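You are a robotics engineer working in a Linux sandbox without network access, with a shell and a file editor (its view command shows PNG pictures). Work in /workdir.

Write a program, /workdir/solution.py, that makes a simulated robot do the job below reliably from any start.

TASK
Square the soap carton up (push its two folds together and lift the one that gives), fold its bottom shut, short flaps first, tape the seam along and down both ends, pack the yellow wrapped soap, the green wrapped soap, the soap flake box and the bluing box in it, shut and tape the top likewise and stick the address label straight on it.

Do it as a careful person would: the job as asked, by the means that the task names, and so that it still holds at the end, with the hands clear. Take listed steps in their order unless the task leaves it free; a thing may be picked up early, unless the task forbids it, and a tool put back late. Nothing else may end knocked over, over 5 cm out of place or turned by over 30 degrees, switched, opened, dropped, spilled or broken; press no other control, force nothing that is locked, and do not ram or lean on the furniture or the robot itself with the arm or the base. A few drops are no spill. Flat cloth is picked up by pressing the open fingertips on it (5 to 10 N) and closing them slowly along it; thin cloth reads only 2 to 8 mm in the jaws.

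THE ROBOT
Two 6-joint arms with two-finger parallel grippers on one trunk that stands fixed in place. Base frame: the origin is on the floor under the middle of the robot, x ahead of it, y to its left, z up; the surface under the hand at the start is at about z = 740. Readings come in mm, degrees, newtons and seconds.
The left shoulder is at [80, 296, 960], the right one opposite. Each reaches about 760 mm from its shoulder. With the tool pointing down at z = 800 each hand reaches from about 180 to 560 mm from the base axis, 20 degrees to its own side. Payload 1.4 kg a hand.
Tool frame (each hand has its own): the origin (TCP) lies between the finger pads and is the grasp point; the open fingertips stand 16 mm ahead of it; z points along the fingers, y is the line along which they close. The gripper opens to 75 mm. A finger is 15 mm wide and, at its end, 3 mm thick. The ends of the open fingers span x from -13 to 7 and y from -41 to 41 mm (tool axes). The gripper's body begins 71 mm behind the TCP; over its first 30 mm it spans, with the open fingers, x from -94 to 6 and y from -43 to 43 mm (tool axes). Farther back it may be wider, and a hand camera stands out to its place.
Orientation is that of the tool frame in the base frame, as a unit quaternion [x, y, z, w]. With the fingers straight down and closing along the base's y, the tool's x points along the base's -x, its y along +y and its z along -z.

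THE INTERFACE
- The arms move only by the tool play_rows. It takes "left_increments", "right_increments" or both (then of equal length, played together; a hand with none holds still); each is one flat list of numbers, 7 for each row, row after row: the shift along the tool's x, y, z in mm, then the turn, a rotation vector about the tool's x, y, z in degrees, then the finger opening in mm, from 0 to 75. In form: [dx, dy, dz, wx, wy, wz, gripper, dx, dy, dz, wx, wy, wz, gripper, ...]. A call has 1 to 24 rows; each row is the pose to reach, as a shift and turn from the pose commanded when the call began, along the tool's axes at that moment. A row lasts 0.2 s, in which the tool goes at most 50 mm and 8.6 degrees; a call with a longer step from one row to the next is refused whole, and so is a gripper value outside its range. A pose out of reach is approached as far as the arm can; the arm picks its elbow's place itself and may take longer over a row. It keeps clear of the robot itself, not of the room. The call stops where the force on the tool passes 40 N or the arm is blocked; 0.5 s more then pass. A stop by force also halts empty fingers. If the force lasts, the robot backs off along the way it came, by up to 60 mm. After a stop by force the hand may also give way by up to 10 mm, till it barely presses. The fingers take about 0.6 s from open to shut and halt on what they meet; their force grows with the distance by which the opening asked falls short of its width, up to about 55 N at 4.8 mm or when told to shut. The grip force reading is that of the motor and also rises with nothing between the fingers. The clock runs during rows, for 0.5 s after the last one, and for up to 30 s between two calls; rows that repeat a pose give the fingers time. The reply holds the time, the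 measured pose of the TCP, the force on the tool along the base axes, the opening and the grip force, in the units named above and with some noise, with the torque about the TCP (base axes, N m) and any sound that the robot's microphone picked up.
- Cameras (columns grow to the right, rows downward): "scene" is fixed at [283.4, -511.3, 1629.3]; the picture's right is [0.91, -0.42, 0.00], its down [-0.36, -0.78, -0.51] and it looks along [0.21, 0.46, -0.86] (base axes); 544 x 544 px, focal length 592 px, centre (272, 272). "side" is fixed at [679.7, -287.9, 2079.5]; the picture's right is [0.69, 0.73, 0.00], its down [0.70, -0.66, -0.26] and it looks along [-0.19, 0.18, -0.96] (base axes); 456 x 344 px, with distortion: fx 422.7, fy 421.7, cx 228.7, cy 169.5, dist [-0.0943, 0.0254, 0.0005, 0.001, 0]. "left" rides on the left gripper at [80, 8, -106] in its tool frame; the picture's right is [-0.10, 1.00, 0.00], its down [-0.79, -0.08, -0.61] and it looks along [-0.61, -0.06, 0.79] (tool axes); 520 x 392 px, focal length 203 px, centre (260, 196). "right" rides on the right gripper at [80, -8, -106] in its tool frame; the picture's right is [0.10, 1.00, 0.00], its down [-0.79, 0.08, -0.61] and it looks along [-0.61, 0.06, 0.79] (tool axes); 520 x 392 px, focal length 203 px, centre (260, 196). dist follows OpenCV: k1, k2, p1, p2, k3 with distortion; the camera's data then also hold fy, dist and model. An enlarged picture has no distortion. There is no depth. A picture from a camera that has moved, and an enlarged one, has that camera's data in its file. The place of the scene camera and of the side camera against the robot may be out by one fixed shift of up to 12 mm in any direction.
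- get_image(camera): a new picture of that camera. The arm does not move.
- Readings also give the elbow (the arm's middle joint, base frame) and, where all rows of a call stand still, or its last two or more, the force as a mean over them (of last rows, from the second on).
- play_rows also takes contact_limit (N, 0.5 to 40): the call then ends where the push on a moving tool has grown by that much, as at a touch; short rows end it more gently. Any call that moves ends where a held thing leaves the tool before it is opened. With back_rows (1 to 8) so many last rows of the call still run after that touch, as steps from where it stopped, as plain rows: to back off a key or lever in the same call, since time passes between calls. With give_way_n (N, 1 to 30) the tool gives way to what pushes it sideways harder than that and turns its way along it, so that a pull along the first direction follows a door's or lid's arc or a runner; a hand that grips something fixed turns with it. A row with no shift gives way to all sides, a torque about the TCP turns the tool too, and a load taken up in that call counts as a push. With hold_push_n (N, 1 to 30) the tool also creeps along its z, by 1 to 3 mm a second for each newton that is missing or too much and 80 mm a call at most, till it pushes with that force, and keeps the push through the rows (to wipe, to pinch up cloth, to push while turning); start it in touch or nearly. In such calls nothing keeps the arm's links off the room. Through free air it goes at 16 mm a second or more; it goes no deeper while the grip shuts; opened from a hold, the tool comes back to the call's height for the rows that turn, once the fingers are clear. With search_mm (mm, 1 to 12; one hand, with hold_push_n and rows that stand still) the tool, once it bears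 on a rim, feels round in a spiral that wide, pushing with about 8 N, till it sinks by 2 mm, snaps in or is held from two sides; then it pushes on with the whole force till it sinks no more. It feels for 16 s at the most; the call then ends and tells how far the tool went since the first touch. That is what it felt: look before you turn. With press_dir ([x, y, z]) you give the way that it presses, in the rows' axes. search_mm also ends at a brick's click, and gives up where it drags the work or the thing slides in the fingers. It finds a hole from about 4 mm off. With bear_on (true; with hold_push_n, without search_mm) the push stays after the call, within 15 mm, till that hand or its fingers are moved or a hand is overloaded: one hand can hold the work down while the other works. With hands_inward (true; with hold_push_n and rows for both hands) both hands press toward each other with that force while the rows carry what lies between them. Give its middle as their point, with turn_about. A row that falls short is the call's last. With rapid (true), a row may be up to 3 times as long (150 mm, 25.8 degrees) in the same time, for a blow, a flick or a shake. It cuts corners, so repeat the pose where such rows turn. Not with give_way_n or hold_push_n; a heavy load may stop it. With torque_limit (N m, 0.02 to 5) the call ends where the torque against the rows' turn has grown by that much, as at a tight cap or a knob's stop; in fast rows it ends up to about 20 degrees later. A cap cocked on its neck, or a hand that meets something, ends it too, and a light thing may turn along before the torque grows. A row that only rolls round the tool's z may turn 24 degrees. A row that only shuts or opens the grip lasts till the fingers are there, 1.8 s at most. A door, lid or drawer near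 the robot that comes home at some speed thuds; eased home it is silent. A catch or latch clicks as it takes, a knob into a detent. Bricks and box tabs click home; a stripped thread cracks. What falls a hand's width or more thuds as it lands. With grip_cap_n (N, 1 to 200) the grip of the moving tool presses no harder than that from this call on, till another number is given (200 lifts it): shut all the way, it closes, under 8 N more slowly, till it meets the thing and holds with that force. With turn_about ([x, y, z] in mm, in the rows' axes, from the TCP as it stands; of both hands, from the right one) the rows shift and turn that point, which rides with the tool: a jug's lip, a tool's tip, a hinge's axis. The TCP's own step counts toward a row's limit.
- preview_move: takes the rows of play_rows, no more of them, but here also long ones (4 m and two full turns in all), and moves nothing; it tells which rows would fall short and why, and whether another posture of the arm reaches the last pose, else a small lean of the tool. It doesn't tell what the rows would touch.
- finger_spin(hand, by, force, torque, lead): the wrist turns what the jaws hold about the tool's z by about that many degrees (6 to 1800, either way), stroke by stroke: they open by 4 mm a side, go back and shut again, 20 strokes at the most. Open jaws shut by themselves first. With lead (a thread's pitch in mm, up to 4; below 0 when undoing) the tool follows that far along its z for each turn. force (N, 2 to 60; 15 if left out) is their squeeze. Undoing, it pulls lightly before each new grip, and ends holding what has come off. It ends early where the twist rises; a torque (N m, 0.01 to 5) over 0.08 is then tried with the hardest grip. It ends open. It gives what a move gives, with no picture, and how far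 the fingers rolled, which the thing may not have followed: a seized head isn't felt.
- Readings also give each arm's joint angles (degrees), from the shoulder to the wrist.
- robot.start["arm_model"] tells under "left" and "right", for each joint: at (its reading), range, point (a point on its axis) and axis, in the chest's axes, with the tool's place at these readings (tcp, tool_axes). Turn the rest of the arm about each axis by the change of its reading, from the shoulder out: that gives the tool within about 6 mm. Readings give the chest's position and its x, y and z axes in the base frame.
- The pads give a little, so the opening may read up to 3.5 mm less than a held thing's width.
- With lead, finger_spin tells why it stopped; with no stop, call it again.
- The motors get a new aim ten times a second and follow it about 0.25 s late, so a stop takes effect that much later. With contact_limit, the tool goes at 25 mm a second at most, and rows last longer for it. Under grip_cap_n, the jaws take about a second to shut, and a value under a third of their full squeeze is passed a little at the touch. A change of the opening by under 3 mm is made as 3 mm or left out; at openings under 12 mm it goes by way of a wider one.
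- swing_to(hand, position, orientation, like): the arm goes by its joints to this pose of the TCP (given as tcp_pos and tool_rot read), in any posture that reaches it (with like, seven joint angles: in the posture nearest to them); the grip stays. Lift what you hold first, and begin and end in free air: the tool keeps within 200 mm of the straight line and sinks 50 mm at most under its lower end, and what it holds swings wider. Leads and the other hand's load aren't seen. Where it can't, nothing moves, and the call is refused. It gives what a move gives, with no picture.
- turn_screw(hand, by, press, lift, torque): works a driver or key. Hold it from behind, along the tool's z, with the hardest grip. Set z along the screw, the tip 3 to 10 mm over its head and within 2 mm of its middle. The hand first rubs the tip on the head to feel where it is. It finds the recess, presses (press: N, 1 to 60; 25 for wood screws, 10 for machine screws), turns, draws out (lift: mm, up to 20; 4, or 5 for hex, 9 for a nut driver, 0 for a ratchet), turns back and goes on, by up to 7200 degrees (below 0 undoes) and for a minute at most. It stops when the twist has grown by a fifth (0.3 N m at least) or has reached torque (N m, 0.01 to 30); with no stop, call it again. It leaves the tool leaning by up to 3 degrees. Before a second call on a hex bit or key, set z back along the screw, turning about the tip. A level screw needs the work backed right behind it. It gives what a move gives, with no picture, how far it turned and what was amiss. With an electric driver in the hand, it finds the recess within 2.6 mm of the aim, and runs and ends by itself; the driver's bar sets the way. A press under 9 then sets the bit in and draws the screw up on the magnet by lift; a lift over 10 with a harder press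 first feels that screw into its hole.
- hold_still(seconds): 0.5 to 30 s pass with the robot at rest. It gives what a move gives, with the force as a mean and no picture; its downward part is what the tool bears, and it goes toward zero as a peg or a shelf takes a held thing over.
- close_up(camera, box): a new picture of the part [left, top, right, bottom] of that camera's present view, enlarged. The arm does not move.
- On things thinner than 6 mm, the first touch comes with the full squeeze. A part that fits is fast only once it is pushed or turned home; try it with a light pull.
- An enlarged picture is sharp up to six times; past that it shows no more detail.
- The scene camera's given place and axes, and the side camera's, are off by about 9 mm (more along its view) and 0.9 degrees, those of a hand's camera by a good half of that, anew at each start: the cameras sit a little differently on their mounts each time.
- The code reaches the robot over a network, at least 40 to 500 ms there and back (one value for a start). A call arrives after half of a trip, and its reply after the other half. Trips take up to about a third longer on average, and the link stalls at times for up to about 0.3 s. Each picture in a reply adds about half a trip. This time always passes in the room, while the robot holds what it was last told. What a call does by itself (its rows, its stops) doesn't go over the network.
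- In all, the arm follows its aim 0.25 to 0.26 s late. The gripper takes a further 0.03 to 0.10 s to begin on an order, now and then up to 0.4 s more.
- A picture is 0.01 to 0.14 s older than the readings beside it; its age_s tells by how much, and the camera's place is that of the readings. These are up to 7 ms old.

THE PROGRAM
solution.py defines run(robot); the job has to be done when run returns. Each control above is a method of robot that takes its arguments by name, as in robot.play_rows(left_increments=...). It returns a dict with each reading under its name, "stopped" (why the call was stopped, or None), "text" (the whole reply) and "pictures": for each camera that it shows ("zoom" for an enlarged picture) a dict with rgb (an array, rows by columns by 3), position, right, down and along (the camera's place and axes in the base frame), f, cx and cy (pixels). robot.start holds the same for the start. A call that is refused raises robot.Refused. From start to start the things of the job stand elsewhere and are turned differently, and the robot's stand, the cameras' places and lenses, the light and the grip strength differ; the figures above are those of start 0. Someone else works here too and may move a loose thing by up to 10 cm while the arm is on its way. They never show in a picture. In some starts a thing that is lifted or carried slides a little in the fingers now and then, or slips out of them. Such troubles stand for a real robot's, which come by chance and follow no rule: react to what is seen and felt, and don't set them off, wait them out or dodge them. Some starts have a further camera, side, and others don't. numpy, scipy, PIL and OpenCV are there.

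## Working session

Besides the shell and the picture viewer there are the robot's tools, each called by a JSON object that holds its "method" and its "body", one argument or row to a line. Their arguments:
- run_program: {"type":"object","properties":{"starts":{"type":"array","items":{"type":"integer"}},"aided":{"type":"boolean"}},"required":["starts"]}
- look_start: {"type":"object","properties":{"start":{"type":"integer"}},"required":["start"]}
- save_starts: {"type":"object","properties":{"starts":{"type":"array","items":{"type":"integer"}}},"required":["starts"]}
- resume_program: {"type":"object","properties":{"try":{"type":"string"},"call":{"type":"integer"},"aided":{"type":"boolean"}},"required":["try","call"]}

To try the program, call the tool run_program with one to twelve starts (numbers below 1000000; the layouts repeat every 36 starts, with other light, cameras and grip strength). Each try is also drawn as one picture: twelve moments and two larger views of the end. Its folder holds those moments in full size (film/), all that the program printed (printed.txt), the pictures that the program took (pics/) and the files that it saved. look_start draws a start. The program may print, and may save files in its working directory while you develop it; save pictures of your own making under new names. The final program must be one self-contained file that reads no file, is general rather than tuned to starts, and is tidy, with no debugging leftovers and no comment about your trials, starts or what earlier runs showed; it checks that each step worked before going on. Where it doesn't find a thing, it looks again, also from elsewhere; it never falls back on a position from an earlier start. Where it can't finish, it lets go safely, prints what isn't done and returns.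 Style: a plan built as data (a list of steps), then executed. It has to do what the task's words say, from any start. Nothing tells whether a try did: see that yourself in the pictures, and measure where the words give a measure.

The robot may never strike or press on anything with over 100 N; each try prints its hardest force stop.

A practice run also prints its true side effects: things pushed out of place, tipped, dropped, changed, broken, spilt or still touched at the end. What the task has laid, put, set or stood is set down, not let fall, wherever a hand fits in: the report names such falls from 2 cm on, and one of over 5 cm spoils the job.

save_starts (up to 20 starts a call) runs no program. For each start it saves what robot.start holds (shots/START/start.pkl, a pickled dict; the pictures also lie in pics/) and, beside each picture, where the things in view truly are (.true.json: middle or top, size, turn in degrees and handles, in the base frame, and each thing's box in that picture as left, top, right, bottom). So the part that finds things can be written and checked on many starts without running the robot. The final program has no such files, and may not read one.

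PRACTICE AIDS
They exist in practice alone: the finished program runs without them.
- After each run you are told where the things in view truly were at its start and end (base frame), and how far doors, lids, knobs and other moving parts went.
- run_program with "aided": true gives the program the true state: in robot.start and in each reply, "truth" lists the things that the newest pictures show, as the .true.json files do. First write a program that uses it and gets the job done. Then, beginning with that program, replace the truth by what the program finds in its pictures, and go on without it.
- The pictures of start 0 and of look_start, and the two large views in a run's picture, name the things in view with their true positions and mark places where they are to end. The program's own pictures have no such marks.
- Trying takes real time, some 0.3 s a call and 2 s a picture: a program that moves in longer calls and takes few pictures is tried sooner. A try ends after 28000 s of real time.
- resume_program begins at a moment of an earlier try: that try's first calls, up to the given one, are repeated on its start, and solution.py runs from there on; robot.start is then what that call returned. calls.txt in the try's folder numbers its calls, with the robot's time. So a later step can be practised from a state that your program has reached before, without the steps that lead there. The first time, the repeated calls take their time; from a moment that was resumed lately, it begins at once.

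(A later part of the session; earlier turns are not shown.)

```bash
cd /workdir; wc -l src/*.py; cat dev/opt.py; cat mk
```

```text
   170 src/a_base.py
    68 src/b_shape.py
   238 src/c_calib.py
   164 src/d_rig.py
   178 src/e_plan.py
    52 src/f_carton.py
    20 src/g_gun.py
   166 src/h_see.py
   205 src/i_things.py
   187 src/j_job.py
   177 src/k_goods.py
   189 src/l_square.py
   137 src/m_turn.py
   155 src/n_flaps.py
   227 src/o_tape.py
    82 src/p_label.py
    79 src/y_run.py
  2494 total
DEV.stop_on_trouble = 3
#!/bin/sh
cd /workdir; cat src/[a-y]_*.py dev/dbg.py "$@" > solution.py; python3 -m py_compile solution.py; date +%T
```

```bash
cd /workdir; cat src/k_goods.py
```

```text
# ---------------------------------------------------------------- moving and packing the goods

EASY, FEASIBLE, LIFT = 6.0, 13.0, 62.0
SLOTS = dict(zip(GOODS, (34, -34, 34, -34)))


def good_grasp(size, along, pitch=0.0):
    return Pose((along, 0, 23 - size[2] / 2), ry(pitch) @ rx(180))


def tipped(good, lean):
    """The pose of one of the goods as it is tipped onto a long edge."""
    return (good.pose @ Pose(R=rx(lean))).shifted(good.size[1] / 2 * abs(sin(lean)) * UP)


def grasp_stances(hand, good, grasp, lean=0.0):
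    """At one of the goods and just clear of it."""
    core, pose = Block(good.pose, good.size - (0, 20, 0)), tipped(good, lean) @ grasp
    return [Stance({hand: p}, [core], {hand: round(good.size[1] + 22)}) for p in (pose, pose.backed(80), pose.shifted(LIFT * UP))]


def slot_of(job, name):
    """Where it is to lie in the carton: two side by side and two on these, clear of the left flap's swing."""
    size, box = job.goods[name].size, job.carton.pose
    place = vec(SLOTS[name], -22, size[2] / 2 - LONG_HINGE + 1.5 * BOARD)
    for below in [good for other, good in job.packed.items() if SLOTS[other] == SLOTS[name]]:
        place[2] += below.size[2]
    return Block(box @ Pose(place, rz(90)), size)


def over_flaps(good):
    """How far above its place it clears the open flaps."""
    return TABLE + 2 * LONG_HINGE + FLAP + 20 - (good.pose.p[2] - good.size[2] / 2)


def slot_stances(job, name, grasp, lean):
    slot = slot_of(job, name)
    walls, pose = carton_blocks(job.carton.pose, job.carton.upper, solid=False), tipped(slot, lean) @ grasp
    return [Stance({"right": pose.shifted(share * over_flaps(slot) * UP)}, walls, {"right": round(slot.size[1] + 8)})
            for share in (0, 0.3, 1)]


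class PickPlan:
    """How a hand takes one of the goods: which way round, where, and leaning how far there and in the carton."""

    def __init__(self, job, name, hand, to_pack=False):
        plans = []
        for good in (Block(job.goods[name].pose @ Pose(R=rz(a)), job.goods[name].size) for a in (0, 180)):
            def stances(x):
                grasp = good_grasp(good.size, *x[:2])
                for stance in grasp_stances(hand, good, grasp, x[2]):
                    stance.others = job.carton.blocks()
                    yield stance
                if to_pack:
                    yield from slot_stances(job, name, grasp, x[3])

            usual = (8 + 4 * to_pack, 4 * to_pack, 0, -SLOTS[name] / 5)
            x, left = tune(stances, usual, (6, 14, 4, 5), job.obstacles(name, "carton"))
            plans.append((left + np.abs(x[1:3]) @ (0.03, 0.15), good, x))
        self.strain, self.good, x = min(plans, key=lambda plan: plan[0])
        self.grasp, self.lean, self.packing_lean = good_grasp(self.good.size, *x[:2]), *x[2:]
        log('   plan', name[:6], hand, x, round(self.strain, 1))  # DEV


def pick(job, name, hand, to_pack=False):
    rig, colour = job.rig, GOODS[name][0]
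    for _ in range(4):
        plan = PickPlan(job, name, hand, to_pack)
        good, grasp = plan.good, plan.grasp
        if plan.strain > FEASIBLE + 5:
            raise Trouble(f"no way to take hold of the {name}")
        job.travel({hand: (tipped(good, plan.lean) @ grasp).backed(80)}, {hand: round(good.size[1] + 22)}, rest=2)
        pose = see_close(job, good_model(colour, good.size), good.pose, 110, hand)
        job.goods[name] = Block(pose, good.size) if pose else search(job, functools.partial(find_good, name=name), name)
        if pose and np.dot(pose.gap(good.pose), (1, 1)) < 18:
            break
    else:
        raise Trouble(f"the {name} does not stay in place")
    pose = tipped(job.goods[name], plan.lean)
    close_in(rig, hand, pose @ grasp, 40)
    rig.set_grip(hand, 0, rest=6, grip_cap_n=25)
    if not -6 < rig.opening(hand) - good.size[1] < 4:
        raise Trouble(f"the fingers missed the {name}")
    length, width, height = good.size
    balls = np.array([(x, 0, 0, max(width, height) / 2 + 2) for x in np.linspace(-1, 1, 4) * (length / 2 - 16)])
    job.take_up(hand, name, Pose(pose.inv()(rig.pose(hand).p) * (1, 0, 1), grasp.R), balls)
    rig.go(hand, rig.aim[hand].shifted(LIFT * UP), step=18)
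    return plan


def close_in(rig, hand, pose, distance):
    """Brings the fingers exactly to a pose, along their own direction from this far back."""
    rig.go(hand, pose.backed(distance), step=25, rest=1)
    rig.settle(hand, pose.backed(distance))
    lag = rig.aim[hand].p - rig.pose(hand).p
    rig.go(hand, pose.shifted(lag * (1, 1, 0)), step=14, rest=1)
    rig.settle(hand, pose, tries=2)


def put(job, hand, place, height, wide, lean=0.0):
    """Sets down what the hand holds, from this high above its place, and withdraws the same way."""
    rig, (name, grasp) = job.rig, job.holding[hand]
    pose, near = tipped(place, lean) @ grasp, min(height, 48)
    job.travel({hand: pose.shifted(height * UP)}, step=36, rest=1)
    rig.go(hand, pose.shifted(near * UP), step=25, rest=1)
    rig.settle(hand, pose.shifted(near * UP), tries=2)
    lag = rig.aim[hand].p - rig.pose(hand).p
    rig.go(hand, pose.shifted(lag * (1, 1, 0) - 2 * UP), step=12, rest=2)
    st(rig, 'put')  # DEV
    if rig.pose(hand).p[2] > pose.p[2] + 34:
        rig.go(hand, pose.shifted(height * UP), step=25)
        raise Trouble(f"something is in the way of the {name}")
    rig.set_grip(hand, round(place.size[1] + wide), rest=3, grip_cap_n=200, may_stop=True)
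    job.let_be(hand, place)
    rig.go(hand, rig.aim[hand].shifted(50 * UP), step=15)
    rig.go(hand, pose.shifted(max(height, 75) * UP), step=30, rest=1)


def hand_over_spot(job):
    return vec(max(job.table.near + 62, 310), job.work.p[1] + 255, TABLE)


def free_spot(job, name, grasp, for_right, margin=28):
    """The free place on the table nearest to the hand-over spot where the left hand can set the good down:
    one from which the right hand can pack it, or else one outside the working zone. None if there is none."""
    size, obstacles = job.goods[name].size, job.obstacles(name)
    grid = job.table.grid(TABLE + size[2] / 2, 30, 15.0).reshape(-1, 3)
    grid = grid[np.argsort(np.linalg.norm(grid - hand_over_spot(job), axis=1))[:150 if for_right else 1500]]
    zone = [] if for_right else job.zone if margin > 20 else job.zone[:-1]
    blocks = obstacles + [Block(b.pose, b.size + 30 - 2 * margin) for b in zone]
    grid = grid[clearances(np.column_stack([grid, np.full(len(grid), size[1] / 2)]), blocks) > margin]
    best = (EASY if for_right else FEASIBLE), None
    for place in grid[:400]:
        for yaw in range(0, 360, 20):
            good = Block(Pose(place, rz(yaw)), size)
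            if job.rig.room("left", good.pose @ grasp) < 3:
                continue
            if clearances(good.dots(), blocks).min() < margin or not job.table.holds(good.corners(), 12).all():
                continue
            strained = worst(grasp_stances("left", good, grasp), obstacles)
            if for_right and strained < best[0]:
                turned = [Block(good.pose @ Pose(R=rz(a)), size) for a in (0, 180)]
                strained = max(strained, min(worst(grasp_stances("right", g, good_grasp(size, 12, 6)), obstacles) for g in turned))
            best = min(best, (strained, good), key=lambda option: option[0])
        if best[0] < 2:
            break
    return best[1] or (free_spot(job, name, grasp, for_right, 15) if margin > 20 else None)


def shift_good(job, name, for_right):
    pick(job, name, "left")
    spot = free_spot(job, name, job.holding["left"][1], for_right)
    if not spot:
        raise Trouble(f"no free place for the {name}")
    put(job, "left", spot, LIFT, 22)


def hand_over(job, name):
    """The left hand brings it within the right hand's reach, and first clears a place for that if need be."""
    others = sorted(set(job.goods) - {name}, key=lambda other: -math.dist(job.goods[other].pose.p, hand_over_spot(job)))
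    while others and not free_spot(job, name, PickPlan(job, name, "left").grasp, True):
        shift_good(job, others.pop(), False)
    shift_good(job, name, True)


def pack(job, name):
    """The right hand lays it in the carton."""
    if PickPlan(job, name, "right", True).strain > EASY + 2:
        hand_over(job, name)
    see_carton(job)
    lean = pick(job, name, "right", True).packing_lean
    slot = slot_of(job, name)
    put(job, "right", slot, over_flaps(slot), 9, lean)
    if not see_close(job, good_model(GOODS[name][0], slot.size), slot.pose, 110, "right"):
        raise Trouble(f"the {name} is not to be seen in the carton")
    job.packed[name] = job.goods.pop(name)
```

```bash
cd /workdir; cat src/d_rig.py
```

```text
# ---------------------------------------------------------------- moving

class Trouble(Exception):
    """A step did not work out."""


def in_steps(start, goals, step, spin):
    """Rows of poses, by hand, through the goals, no more than step mm and spin degrees apart."""
    rows = []
    for goal in goals:
        far, turned = np.max([start[h].gap(goal[h]) for h in goal], axis=0)
        count = max(1, int(np.ceil(max(far / step, turned / spin) - 1e-6)))
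        rows += [{h: start[h].towards(goal[h], (i + 1) / count) for h in goal} for i in range(count)]
        start = goal
    return rows


class Rig:
    """The robot in true coordinates: corrects readings and commands by the calibration."""

    def __init__(self, robot):
        self.robot, self.reply = robot, robot.start
        self.offsets = {h: np.zeros(6) for h in HANDS}
        self.told = {h: self.read(h) for h in HANDS}
        self.aim = {h: self.pose(h) for h in HANDS}
        self.lead = {h: np.zeros(6) for h in HANDS}
        self.led = {h: inverse(h, self.aim[h]) for h in HANDS}
        self.grip = {h: float(np.clip(round(self.opening(h)), 0, 75)) for h in HANDS}
        self.nominal_mounts = {h: Pose((80, -8 * SIDE[h], -106), tool_axes(
            (-0.6097, 0.0597 * SIDE[h], 0.7902), (0.0974 * SIDE[h], 0.9953, 0))) for h in HANDS}
        self.mounts = dict(self.nominal_mounts)
        self.scene = View(robot.start["pictures"]["scene"], "scene")
        self.casts = dict.fromkeys(CAMERAS, np.zeros(3))
        self.held, self.unsure, self.heard = dict.fromkeys(HANDS, NOTHING), set(), []

    def read(self, hand):
        return Pose(self.reply[hand + "_tcp_pos"], Rotation.from_quat(self.reply[hand + "_tool_rot"]).as_matrix())

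    def opening(self, hand):
        return self.reply[hand + "_opening"]

    def to_true(self, hand, pose):
        q = inverse(hand, pose)
        return forward(hand, q + sag(q) + self.offsets[hand])

    def pose(self, hand):
        return self.to_true(hand, self.read(hand))

    def room(self, hand, pose):
        """Degrees that the joints have left to their ends at this pose."""
        q = inverse(hand, pose) - self.offsets[hand]
        return min((q - SAFE_RANGE[:, 0]).min(), (SAFE_RANGE[:, 1] - q).min())

    def adopt(self, calibration):
        self.offsets, self.mounts = calibration["offsets"], calibration["mounts"]
        self.scene.pose = nudged(self.scene.told, calibration["scene"])
        self.aim = {h: forward(h, self.led[h] + self.offsets[h]) for h in HANDS}

    def balls(self, hand):
        """Balls that cover the whole arm as it stands, with what it holds."""
        pose = self.pose(hand)
        q = inverse(hand, pose)
        return np.vstack([hand_balls(hand, pose, round(self.opening(hand)), q),
                          placed(arm_frames(hand, q)[0], UPPER_BALLS), placed(pose, self.held[hand])])

    def look(self, camera, box=None):
        if box is None:
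            picture = self.robot.get_image(camera=camera)["pictures"][camera]
        else:
            picture = self.robot.close_up(camera=camera, box=[int(v) for v in box])["pictures"]["zoom"]
        view = View(picture, camera, self.scene.pose)
        if camera in HANDS:
            tool = view.told @ self.nominal_mounts[camera].inv()
            view.joints = inverse(camera, tool)
            view.pose = self.to_true(camera, tool) @ self.mounts[camera]
        view.cast = self.casts[camera]
        view.mask_out(np.vstack([self.balls(h) for h in HANDS]))
        return view

    def look_at(self, place, size, cameras=CAMERAS):
        """Views of the space this wide around a place, from those of the cameras that have it before them."""
        views = []
        for camera in cameras:
            if camera in HANDS:
                pose, f, frame = self.pose(camera) @ self.mounts[camera], 203, vec(520, 392)
            else:
                pose, f, frame = self.scene.pose, self.scene.f, 2 * self.scene.centre
            local = pose.inv()(place)
            depth = max(local[2], 1)
            middle, half = frame / 2 + f * local[:2] / depth, frame / frame[1] * f * size / 2 / depth
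            if local[2] > 40 and (np.abs(middle - frame / 2) < frame / 2 + 0.4 * half).all():
                low = np.clip(middle - half, 0, frame - 2 * half)
                views.append(self.look(camera, (*low, *low + 2 * half) if half[1] < 0.4 * frame[1] else None))
        return views

    def command(self, hand, pose):
        """The pose to ask for, with the joints led on by as much as their friction holds them back."""
        q = inverse(hand, pose) - self.offsets[hand]
        self.lead[hand] = np.clip(self.lead[hand] + 2.5 * (q - self.led[hand]), -FRICTION, FRICTION)
        self.led[hand] = q
        return forward(hand, np.clip(q - sag(q) + self.lead[hand], SAFE_RANGE[:, 0], SAFE_RANGE[:, 1]))

    def follow(self, paths, grips=None, step=35.0, spin=7.0, rest=0, may_stop=False, **options):
        """Leads one or both hands through lists of poses in step."""
        grips = {h: float((grips or {}).get(h, self.grip[h])) for h in paths}
        goals = [{h: path[min(k, len(path) - 1)] for h, path in paths.items()}
                 for k in range(max(len(path) for path in paths.values()))]
        goals = in_steps(self.aim, goals, step, spin)
        rows = in_steps(self.told, [{h: self.command(h, goal[h]) for h in paths} for goal in goals], 49.5, 8.5)
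        rows += [rows[-1]] * rest
        self.grip.update(grips)
        for first in range(0, len(rows), 24):
            chunk, increments = rows[first:first + 24], {}
            for h in paths:
                shifts = [self.told[h].inv() @ row[h] for row in chunk]
                increments[h + "_increments"] = [float(v) for s in shifts for v in (*s.p, *turn_of(s.R), grips[h])]
            self.reply = self.robot.play_rows(**increments, **options)
            self.heard += re.findall(r"\w+", " ".join(re.findall(r"heard: (.*)", self.reply["text"])))
            short = re.search(r"(\w+) hand out of reach.*?row (\d+)", self.reply["text"])
            stopped = self.reply["stopped"] or short and short[0]
            if stopped: log('STOP', [l for l in self.reply["text"].split(chr(10)) if not l.startswith(('left_', 'right_', 'chest', 'time')) and 'allow a turn' not in l])  # DEV
            for h in paths:
                self.told[h], self.aim[h] = chunk[int(short[2]) - 1 if short else -1][h], goals[-1][h]
                if stopped:
                    self.aim[h] = self.to_true(h, self.told[h])
                if self.reply["stopped"] or short and short[1] == h:
                    self.told[h], self.aim[h] = self.read(h), self.pose(h)
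                    self.unsure.add(h)
            if stopped and may_stop:
                return
            if stopped:
                raise Trouble(f"stopped: {stopped}")

    def both(self, pairs, **options):
        """Leads both hands through a list of poses by hand."""
        self.follow({h: [pair[h] for pair in pairs] for h in HANDS}, **options)

    def wait(self, seconds):
        self.reply = self.robot.hold_still(seconds=seconds)

    def resync(self, hand):
        """In free air: sets the commanded pose anew, which a call that ended early leaves in doubt."""
        self.aim[hand] = self.pose(hand)
        self.told[hand] = told = self.command(hand, self.aim[hand])
        self.reply = self.robot.swing_to(hand=hand, position=told.p.tolist(), like=self.reply[hand + "_joint angles"],
                                         orientation=Rotation.from_matrix(told.R).as_quat().tolist())
        self.unsure.discard(hand)

    def go(self, hand, *poses, grip=None, **options):
        self.follow({hand: poses}, None if grip is None else {hand: grip}, **options)

    def set_grip(self, hand, grip, rest=3, **options):
        self.go(hand, self.aim[hand], grip=grip, rest=rest, **options)

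    def settle(self, hand, goal, within=1.5, tries=3):
        """Moves the command on until the hand itself stands at the goal."""
        for _ in range(tries):
            at = self.pose(hand)
            far, turned = at.gap(goal)
            if far < within and turned < within:
                break
            aim = self.aim[hand]
            self.go(hand, Pose(aim.p + 0.9 * (goal.p - at.p), turn(0.9 * turn_of(goal.R @ at.R.T)) @ aim.R), rest=1)
```

```bash
cd /workdir; cat src/j_job.py src/y_run.py
```

```text
# ---------------------------------------------------------------- what is known, and looking again

SURVEY = {"left": [(12, 5, 104, 66, 90, 10), (12, 8, 100, 62, 112, -55), (40, -2, 108, 62, 116, -80),
                   (20, 22, 80, 48, 80, -75), (8, 8, 116, 42, 56, 40), (20, 18, 86, 76, 72, 85)],
          "right": [(6, 5, 104, 66, 90, 5), (-12, 8, 100, 62, 112, -62), (14, -2, 108, 62, 118, -100),
                    (20, 22, 80, 48, 80, -75), (8, 8, 116, 42, 56, 40), (20, 18, 86, 76, 72, 85)]}
REST = {"left": forward("left", (-5, 2, 98, 72, 90, 0)), "right": forward("right", (-18, 2, 98, 72, 90, 0))}
GUN_BLOCKS = [span(Pose(), (-297, -160), (18, 42), (-29, 18)), span(Pose(), (-165, -52), (-5, 112), (-29, 29)),
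              span(Pose(), (-60, 12), (-12, 35), (-29, 27))]
LOOKOUT = {"left": (345, 65, 1085, 100), "right": (255, -355, 952, 0)}
THING_MATCH, CARTON_MATCH, CLEAR_MATCH = 0.4, 0.16, 0.215


class Job:
    """The robot, and all that is known of the table and the things on it."""

    def __init__(self, robot):
        self.rig = Rig(robot)
        self.table = self.carton = self.gun = self.gun_home = self.feeder = None
        self.goods, self.packed, self.clutter, self.mishaps = {}, {}, [], []
        self.square_at = self.route = self.work = self.zone = self.keeping = None
        self.holding, self.pressing, self.lost = {}, False, set()

    def things(self):
        """Blocks for each of the loose things on the table."""
        things = {name: [block] for name, block in self.goods.items()}
        if self.gun:
            things["gun"] = [block.moved(self.gun) for block in GUN_BLOCKS]
        if self.feeder:
            things["feeder"] = [FEEDER.moved(self.feeder), Block(self.feeder, LABEL)]
        if self.carton:
            things["carton"] = self.carton.blocks()
        carried = [name for name, _ in self.holding.values()]
        return {name: blocks for name, blocks in things.items() if name not in carried}

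    def take_up(self, hand, name, grasp, balls):
        self.holding[hand], self.rig.held[hand] = (name, grasp), placed(grasp.inv(), balls)

    def let_be(self, hand, place):
        name, self.rig.held[hand] = self.holding.pop(hand)[0], NOTHING
        if name in GOODS:
            self.goods[name] = place
        if name == "gun":
            self.gun = place

    def obstacles(self, *without):
        return self.clutter + [b for name, blocks in self.things().items() if name not in without for b in blocks]

    def travel(self, goals, grips=None, **options):
        """Takes hands to their goals; an idle hand that would be in the way goes to rest."""
        for hand, goal in list(goals.items()):
            idle = OTHER[hand] not in goals and not (self.keeping or self.pressing)
            wanted = np.vstack([hand_balls(hand, p, 75, inverse(hand, p)) for p in (goal, goal.backed(-80))])
            if idle and balls_apart(wanted, self.rig.balls(OTHER[hand])).min() < 60:
                goals = {**goals, OTHER[hand]: REST[OTHER[hand]]}
        travel(self.rig, goals, self.obstacles(), grips, **options)


def look_round(job, postures=range(6)):
    """Views of the whole table from several postures of both arms."""
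    views = []
    for k in postures:
        job.travel({h: forward(h, SURVEY[h][k]) for h in HANDS}, dict.fromkeys(HANDS, 75), rest=2)
        views += [job.rig.look(camera) for camera in (CAMERAS if k == 1 else HANDS)]
    return views


def sure(found, least, what):
    pose, match = found
    if match < least:
        raise Trouble(f"the {what} is not to be seen")
    return pose


def survey(job):
    """Calibrates arms and cameras by views of the table, and finds all things in them."""
    rig = job.rig
    views = look_round(job)
    calibration = calibrate(views, rig.nominal_mounts)
    log('calibrated', calibration['good'], calibration['miss'])  # DEV
    if min(calibration["good"][h] for h in HANDS) < 150:
        raise Trouble("the cameras show too little of the table")
    rig.adopt(calibration)
    dump('survey.pkl', dict(views=[plain(v) for v in views], start=list(DEV.truth.values())))  # DEV
    middle = level_grid(np.arange(330, 640, 10.0), np.arange(-450, 250, 10.0), TABLE)
    for camera in CAMERAS:
        tints = [chroma(v.sample(v.rgb, middle))[v.sees(middle)] for v in views if v.camera == camera]
        rig.casts[camera] = np.median(np.vstack(tints), axis=0) - WOOD
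    for view in views:
        view.cast = rig.casts[view.camera]
    table = job.table = Table(views)
    job.goods = {name: sure(find_good(views, table, name), THING_MATCH, name) for name in GOODS}
    job.feeder = sure(find_label(views, table), THING_MATCH, "label")
    job.gun = job.gun_home = sure(find_gun(views, table), THING_MATCH - 0.1, "tape gun")
    job.carton = Carton(sure(find_flat(views, table), CARTON_MATCH, "carton"), 2.0)
    job.clutter = table.clutter(views, [b for blocks in job.things().values() for b in blocks])
    dev_survey(job, views)  # DEV


def stand_back(job, hands=HANDS):
    """Takes hands to where they look down on the carton and leave the scene camera's view of it free."""
    def pose(x):
        return Pose(x[:3], tool_axes(vec(*job.carton.pose.p[:2], TABLE + 50) - x[:3], (-1, 0, -1)) @ rz(x[3]))

    job.travel({h: pose(tune(lambda x: [Stance({h: pose(x)}, openings={h: 75})], LOOKOUT[h], (25, 25, 20, 20), job.obstacles())[0])
                for h in hands}, rest=2)


def see_carton(job, *flaps, reach=16, swing=5):
    """Measures where the carton is and how the named upper flaps stand; gives how far it was off (mm).
    job.mishaps lists the other ways in which it may have come to lie."""
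    before, screens = job.carton, job.obstacles("carton")[len(job.clutter):]

    def fitted(guess, far, turned):
        sight = Sight(views, guess.pose.p, 250 + far, screens)
        seen = Carton(sight.fit(guess.model(), guess.pose, far, turned), guess.wall, guess.upper, guess.lower)
        loose_walls = seen.upper == seen.lower == OPEN and (job.mishaps or seen.wall > 10)
        if loose_walls:
            seen = fit_walls(sight, seen)
        for flap in flaps:
            seen.upper[flap] = flap_angle(sight, seen, flap)
        if flaps or loose_walls:
            seen.pose = sight.fit(seen.model(), seen.pose, 6, 1)
        return seen, sight.match(seen.model(), seen.pose)

    for last_look in (job.keeping or job.holding or job.pressing, True):
        views = job.rig.look_at(before.pose.p, 460 + 2 * reach)
        seen, match = fitted(before, reach, swing)
        if match < CLEAR_MATCH + 0.04 * bool(job.mishaps):
            log('   weak %.2f' % match)  # DEV
            other, fit = max([fitted(before, 112, 36)] + [fitted(guess, 72, 20) for guess in job.mishaps], key=lambda option: option[1])
            if fit > max(match + 0.03, CLEAR_MATCH - 0.02):
                seen, match = other, fit
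        dev_carton(job, views, seen, match, flaps)  # DEV
        if match > (CARTON_MATCH if last_look or not job.mishaps else CLEAR_MATCH):
            job.carton, job.mishaps = seen, []
            return np.dot(before.pose.gap(seen.pose), (1, 2.5))
        if last_look:
            raise Trouble("the carton is not to be seen as it should stand")
        stand_back(job)


def fit_walls(sight, carton):
    """The open carton with the angle between its walls measured."""
    for step, count, reach, swing in ((3.0, 6, 24, 2.3), (1.5, 2, 4.5, 0.6)):
        options = [carton.sheared(wall) for wall in np.clip(carton.wall + step * np.arange(-count, count + 1), 2, 135)]
        models = [option.model() for option in options]
        for option, model in zip(options, models):
            option.pose = sight.best_near(model, option.pose, reach, swing, step)[0]
        carton = options[np.argmax([sight.match(m, o.pose, max(1.2, 0.7 * step)) for o, m in zip(options, models)])]
    return carton


def flap_angle(sight, carton, flap):
    def score(angle, blur):
        return sight.scores(carton.flap_model(flap, angle), carton.pose, np.zeros((1, 3)), blur)[0]

    rough = max(np.arange(-15, 121, 3.0), key=lambda a: score(a, 2.1))
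    return max(rough + np.arange(-2, 3.0), key=lambda a: score(a, 1.2))


def approach(job, plan, grips, *flaps):
    """Takes hands to the start that plan() gives with its moves, again if the carton has moved meanwhile."""
    for _ in range(3):
        start, moves = plan()
        job.travel(start, grips, rest=1)
        if see_carton(job, *flaps) < 11:
            return moves
    raise Trouble("the carton does not stay in place")


def see_close(job, model, guess, size, hand):
    """The pose of a thing that is about at guess, from a close look; None if it is not there."""
    views = job.rig.look_at(guess.p, size + 120, ("scene", hand))
    pose, match = best_fit(views, model, [guess], size, 16, 16, job.carton.blocks())
    dev_thing(job, views, model, guess, pose, match)  # DEV
    return pose if match > THING_MATCH else None


def search(job, find, what):
    """Looks for a thing all over the table: from where the hands are, then from elsewhere."""
    found, match = find([job.rig.look(camera) for camera in CAMERAS], job.table)
    log('   searched', what, match)  # DEV
    if match > THING_MATCH + 0.1:
        return found
    return sure(find(look_round(job, (1, 3, 5)), job.table), THING_MATCH - 0.1, what)

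# ---------------------------------------------------------------- the plan

def closing(end):
    return [(f"fold the {end}'s short flaps", fold_short_flaps),
            (f"fold the {end}'s far long flap", fold_long_flap, "far"),
            (f"fold the {end}'s near long flap", fold_long_flap, "near"),
            (f"tape the {end}", tape)]


PLAN = [("find the things", survey),
        ("make room", make_room),
        ("draw the flat carton near", draw_near),
        ("square the carton up", square_up),
        ("turn it bottom up", turn_bottom_up),
        *closing("bottom"),
        ("turn it upright", turn_upright),
        *[(f"pack the {name}", pack, name) for name in GOODS],
        *closing("top"),
        ("put the tape gun back", return_gun),
        ("stick the label on", stick_label),
        ("check the label", check_label)]
TRIES = 3


def set_down(job, hand):
    """Puts away the gun or the good that a hand still holds; if that has slipped out, finds it again."""
    rig, name = job.rig, job.holding[hand][0]
    if rig.opening(hand) < (0.15 if name == "label" else 12):
        job.let_be(hand, job.gun if name == "gun" else job.goods.get(name))
        job.lost.add(name)
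    elif name == "gun":
        lay_gun(job, job.gun)
    elif name in GOODS:
        put(job, hand, job.goods[name], LIFT, 22)


def let_go(job):
    """After trouble: both hands let go of the carton, put away what they hold and draw back."""
    rig, job.keeping, job.pressing = job.rig, None, False
    for hand in HANDS:
        rig.go(hand, rig.pose(hand), may_stop=True)
        if hand not in job.holding and 1 < rig.opening(hand) < 15:
            rig.set_grip(hand, 25, may_stop=True)
    for hand in HANDS:
        near = job.carton and clearances(rig.balls(hand), job.obstacles()).min() < 15
        if near and hand not in job.holding:
            rig.go(hand, rig.pose(hand).backed(60), step=20, may_stop=True)
    for hand in list(job.holding):
        set_down(job, hand)
    if job.carton:
        stand_back(job)
        see_carton(job, reach=32, swing=8)


def attempt(what, step, *arguments):
    try:
        step(*arguments)
    except (Trouble, arguments[0].rig.robot.Refused) as trouble:
        print(f"{what}: {trouble}")
        dev_trouble(arguments[0], what, trouble)  # DEV
        return False
    return True


def run(robot):
    job = Job(robot)
    job, first = dev_start(job)  # DEV
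    for number, (what, step, *arguments) in enumerate(PLAN):
        if not dev_step(job, number, first, what): continue  # DEV
        for _ in range(TRIES):
            if attempt(what, step, job, *arguments):
                break
            attempt("let go", let_go, job)
        else:
            print("Not done:", "; ".join(later[0] for later in PLAN[number:]))
            return
        dev_done(job, number, what)  # DEV
    print("The carton is packed, taped and labelled.")
```

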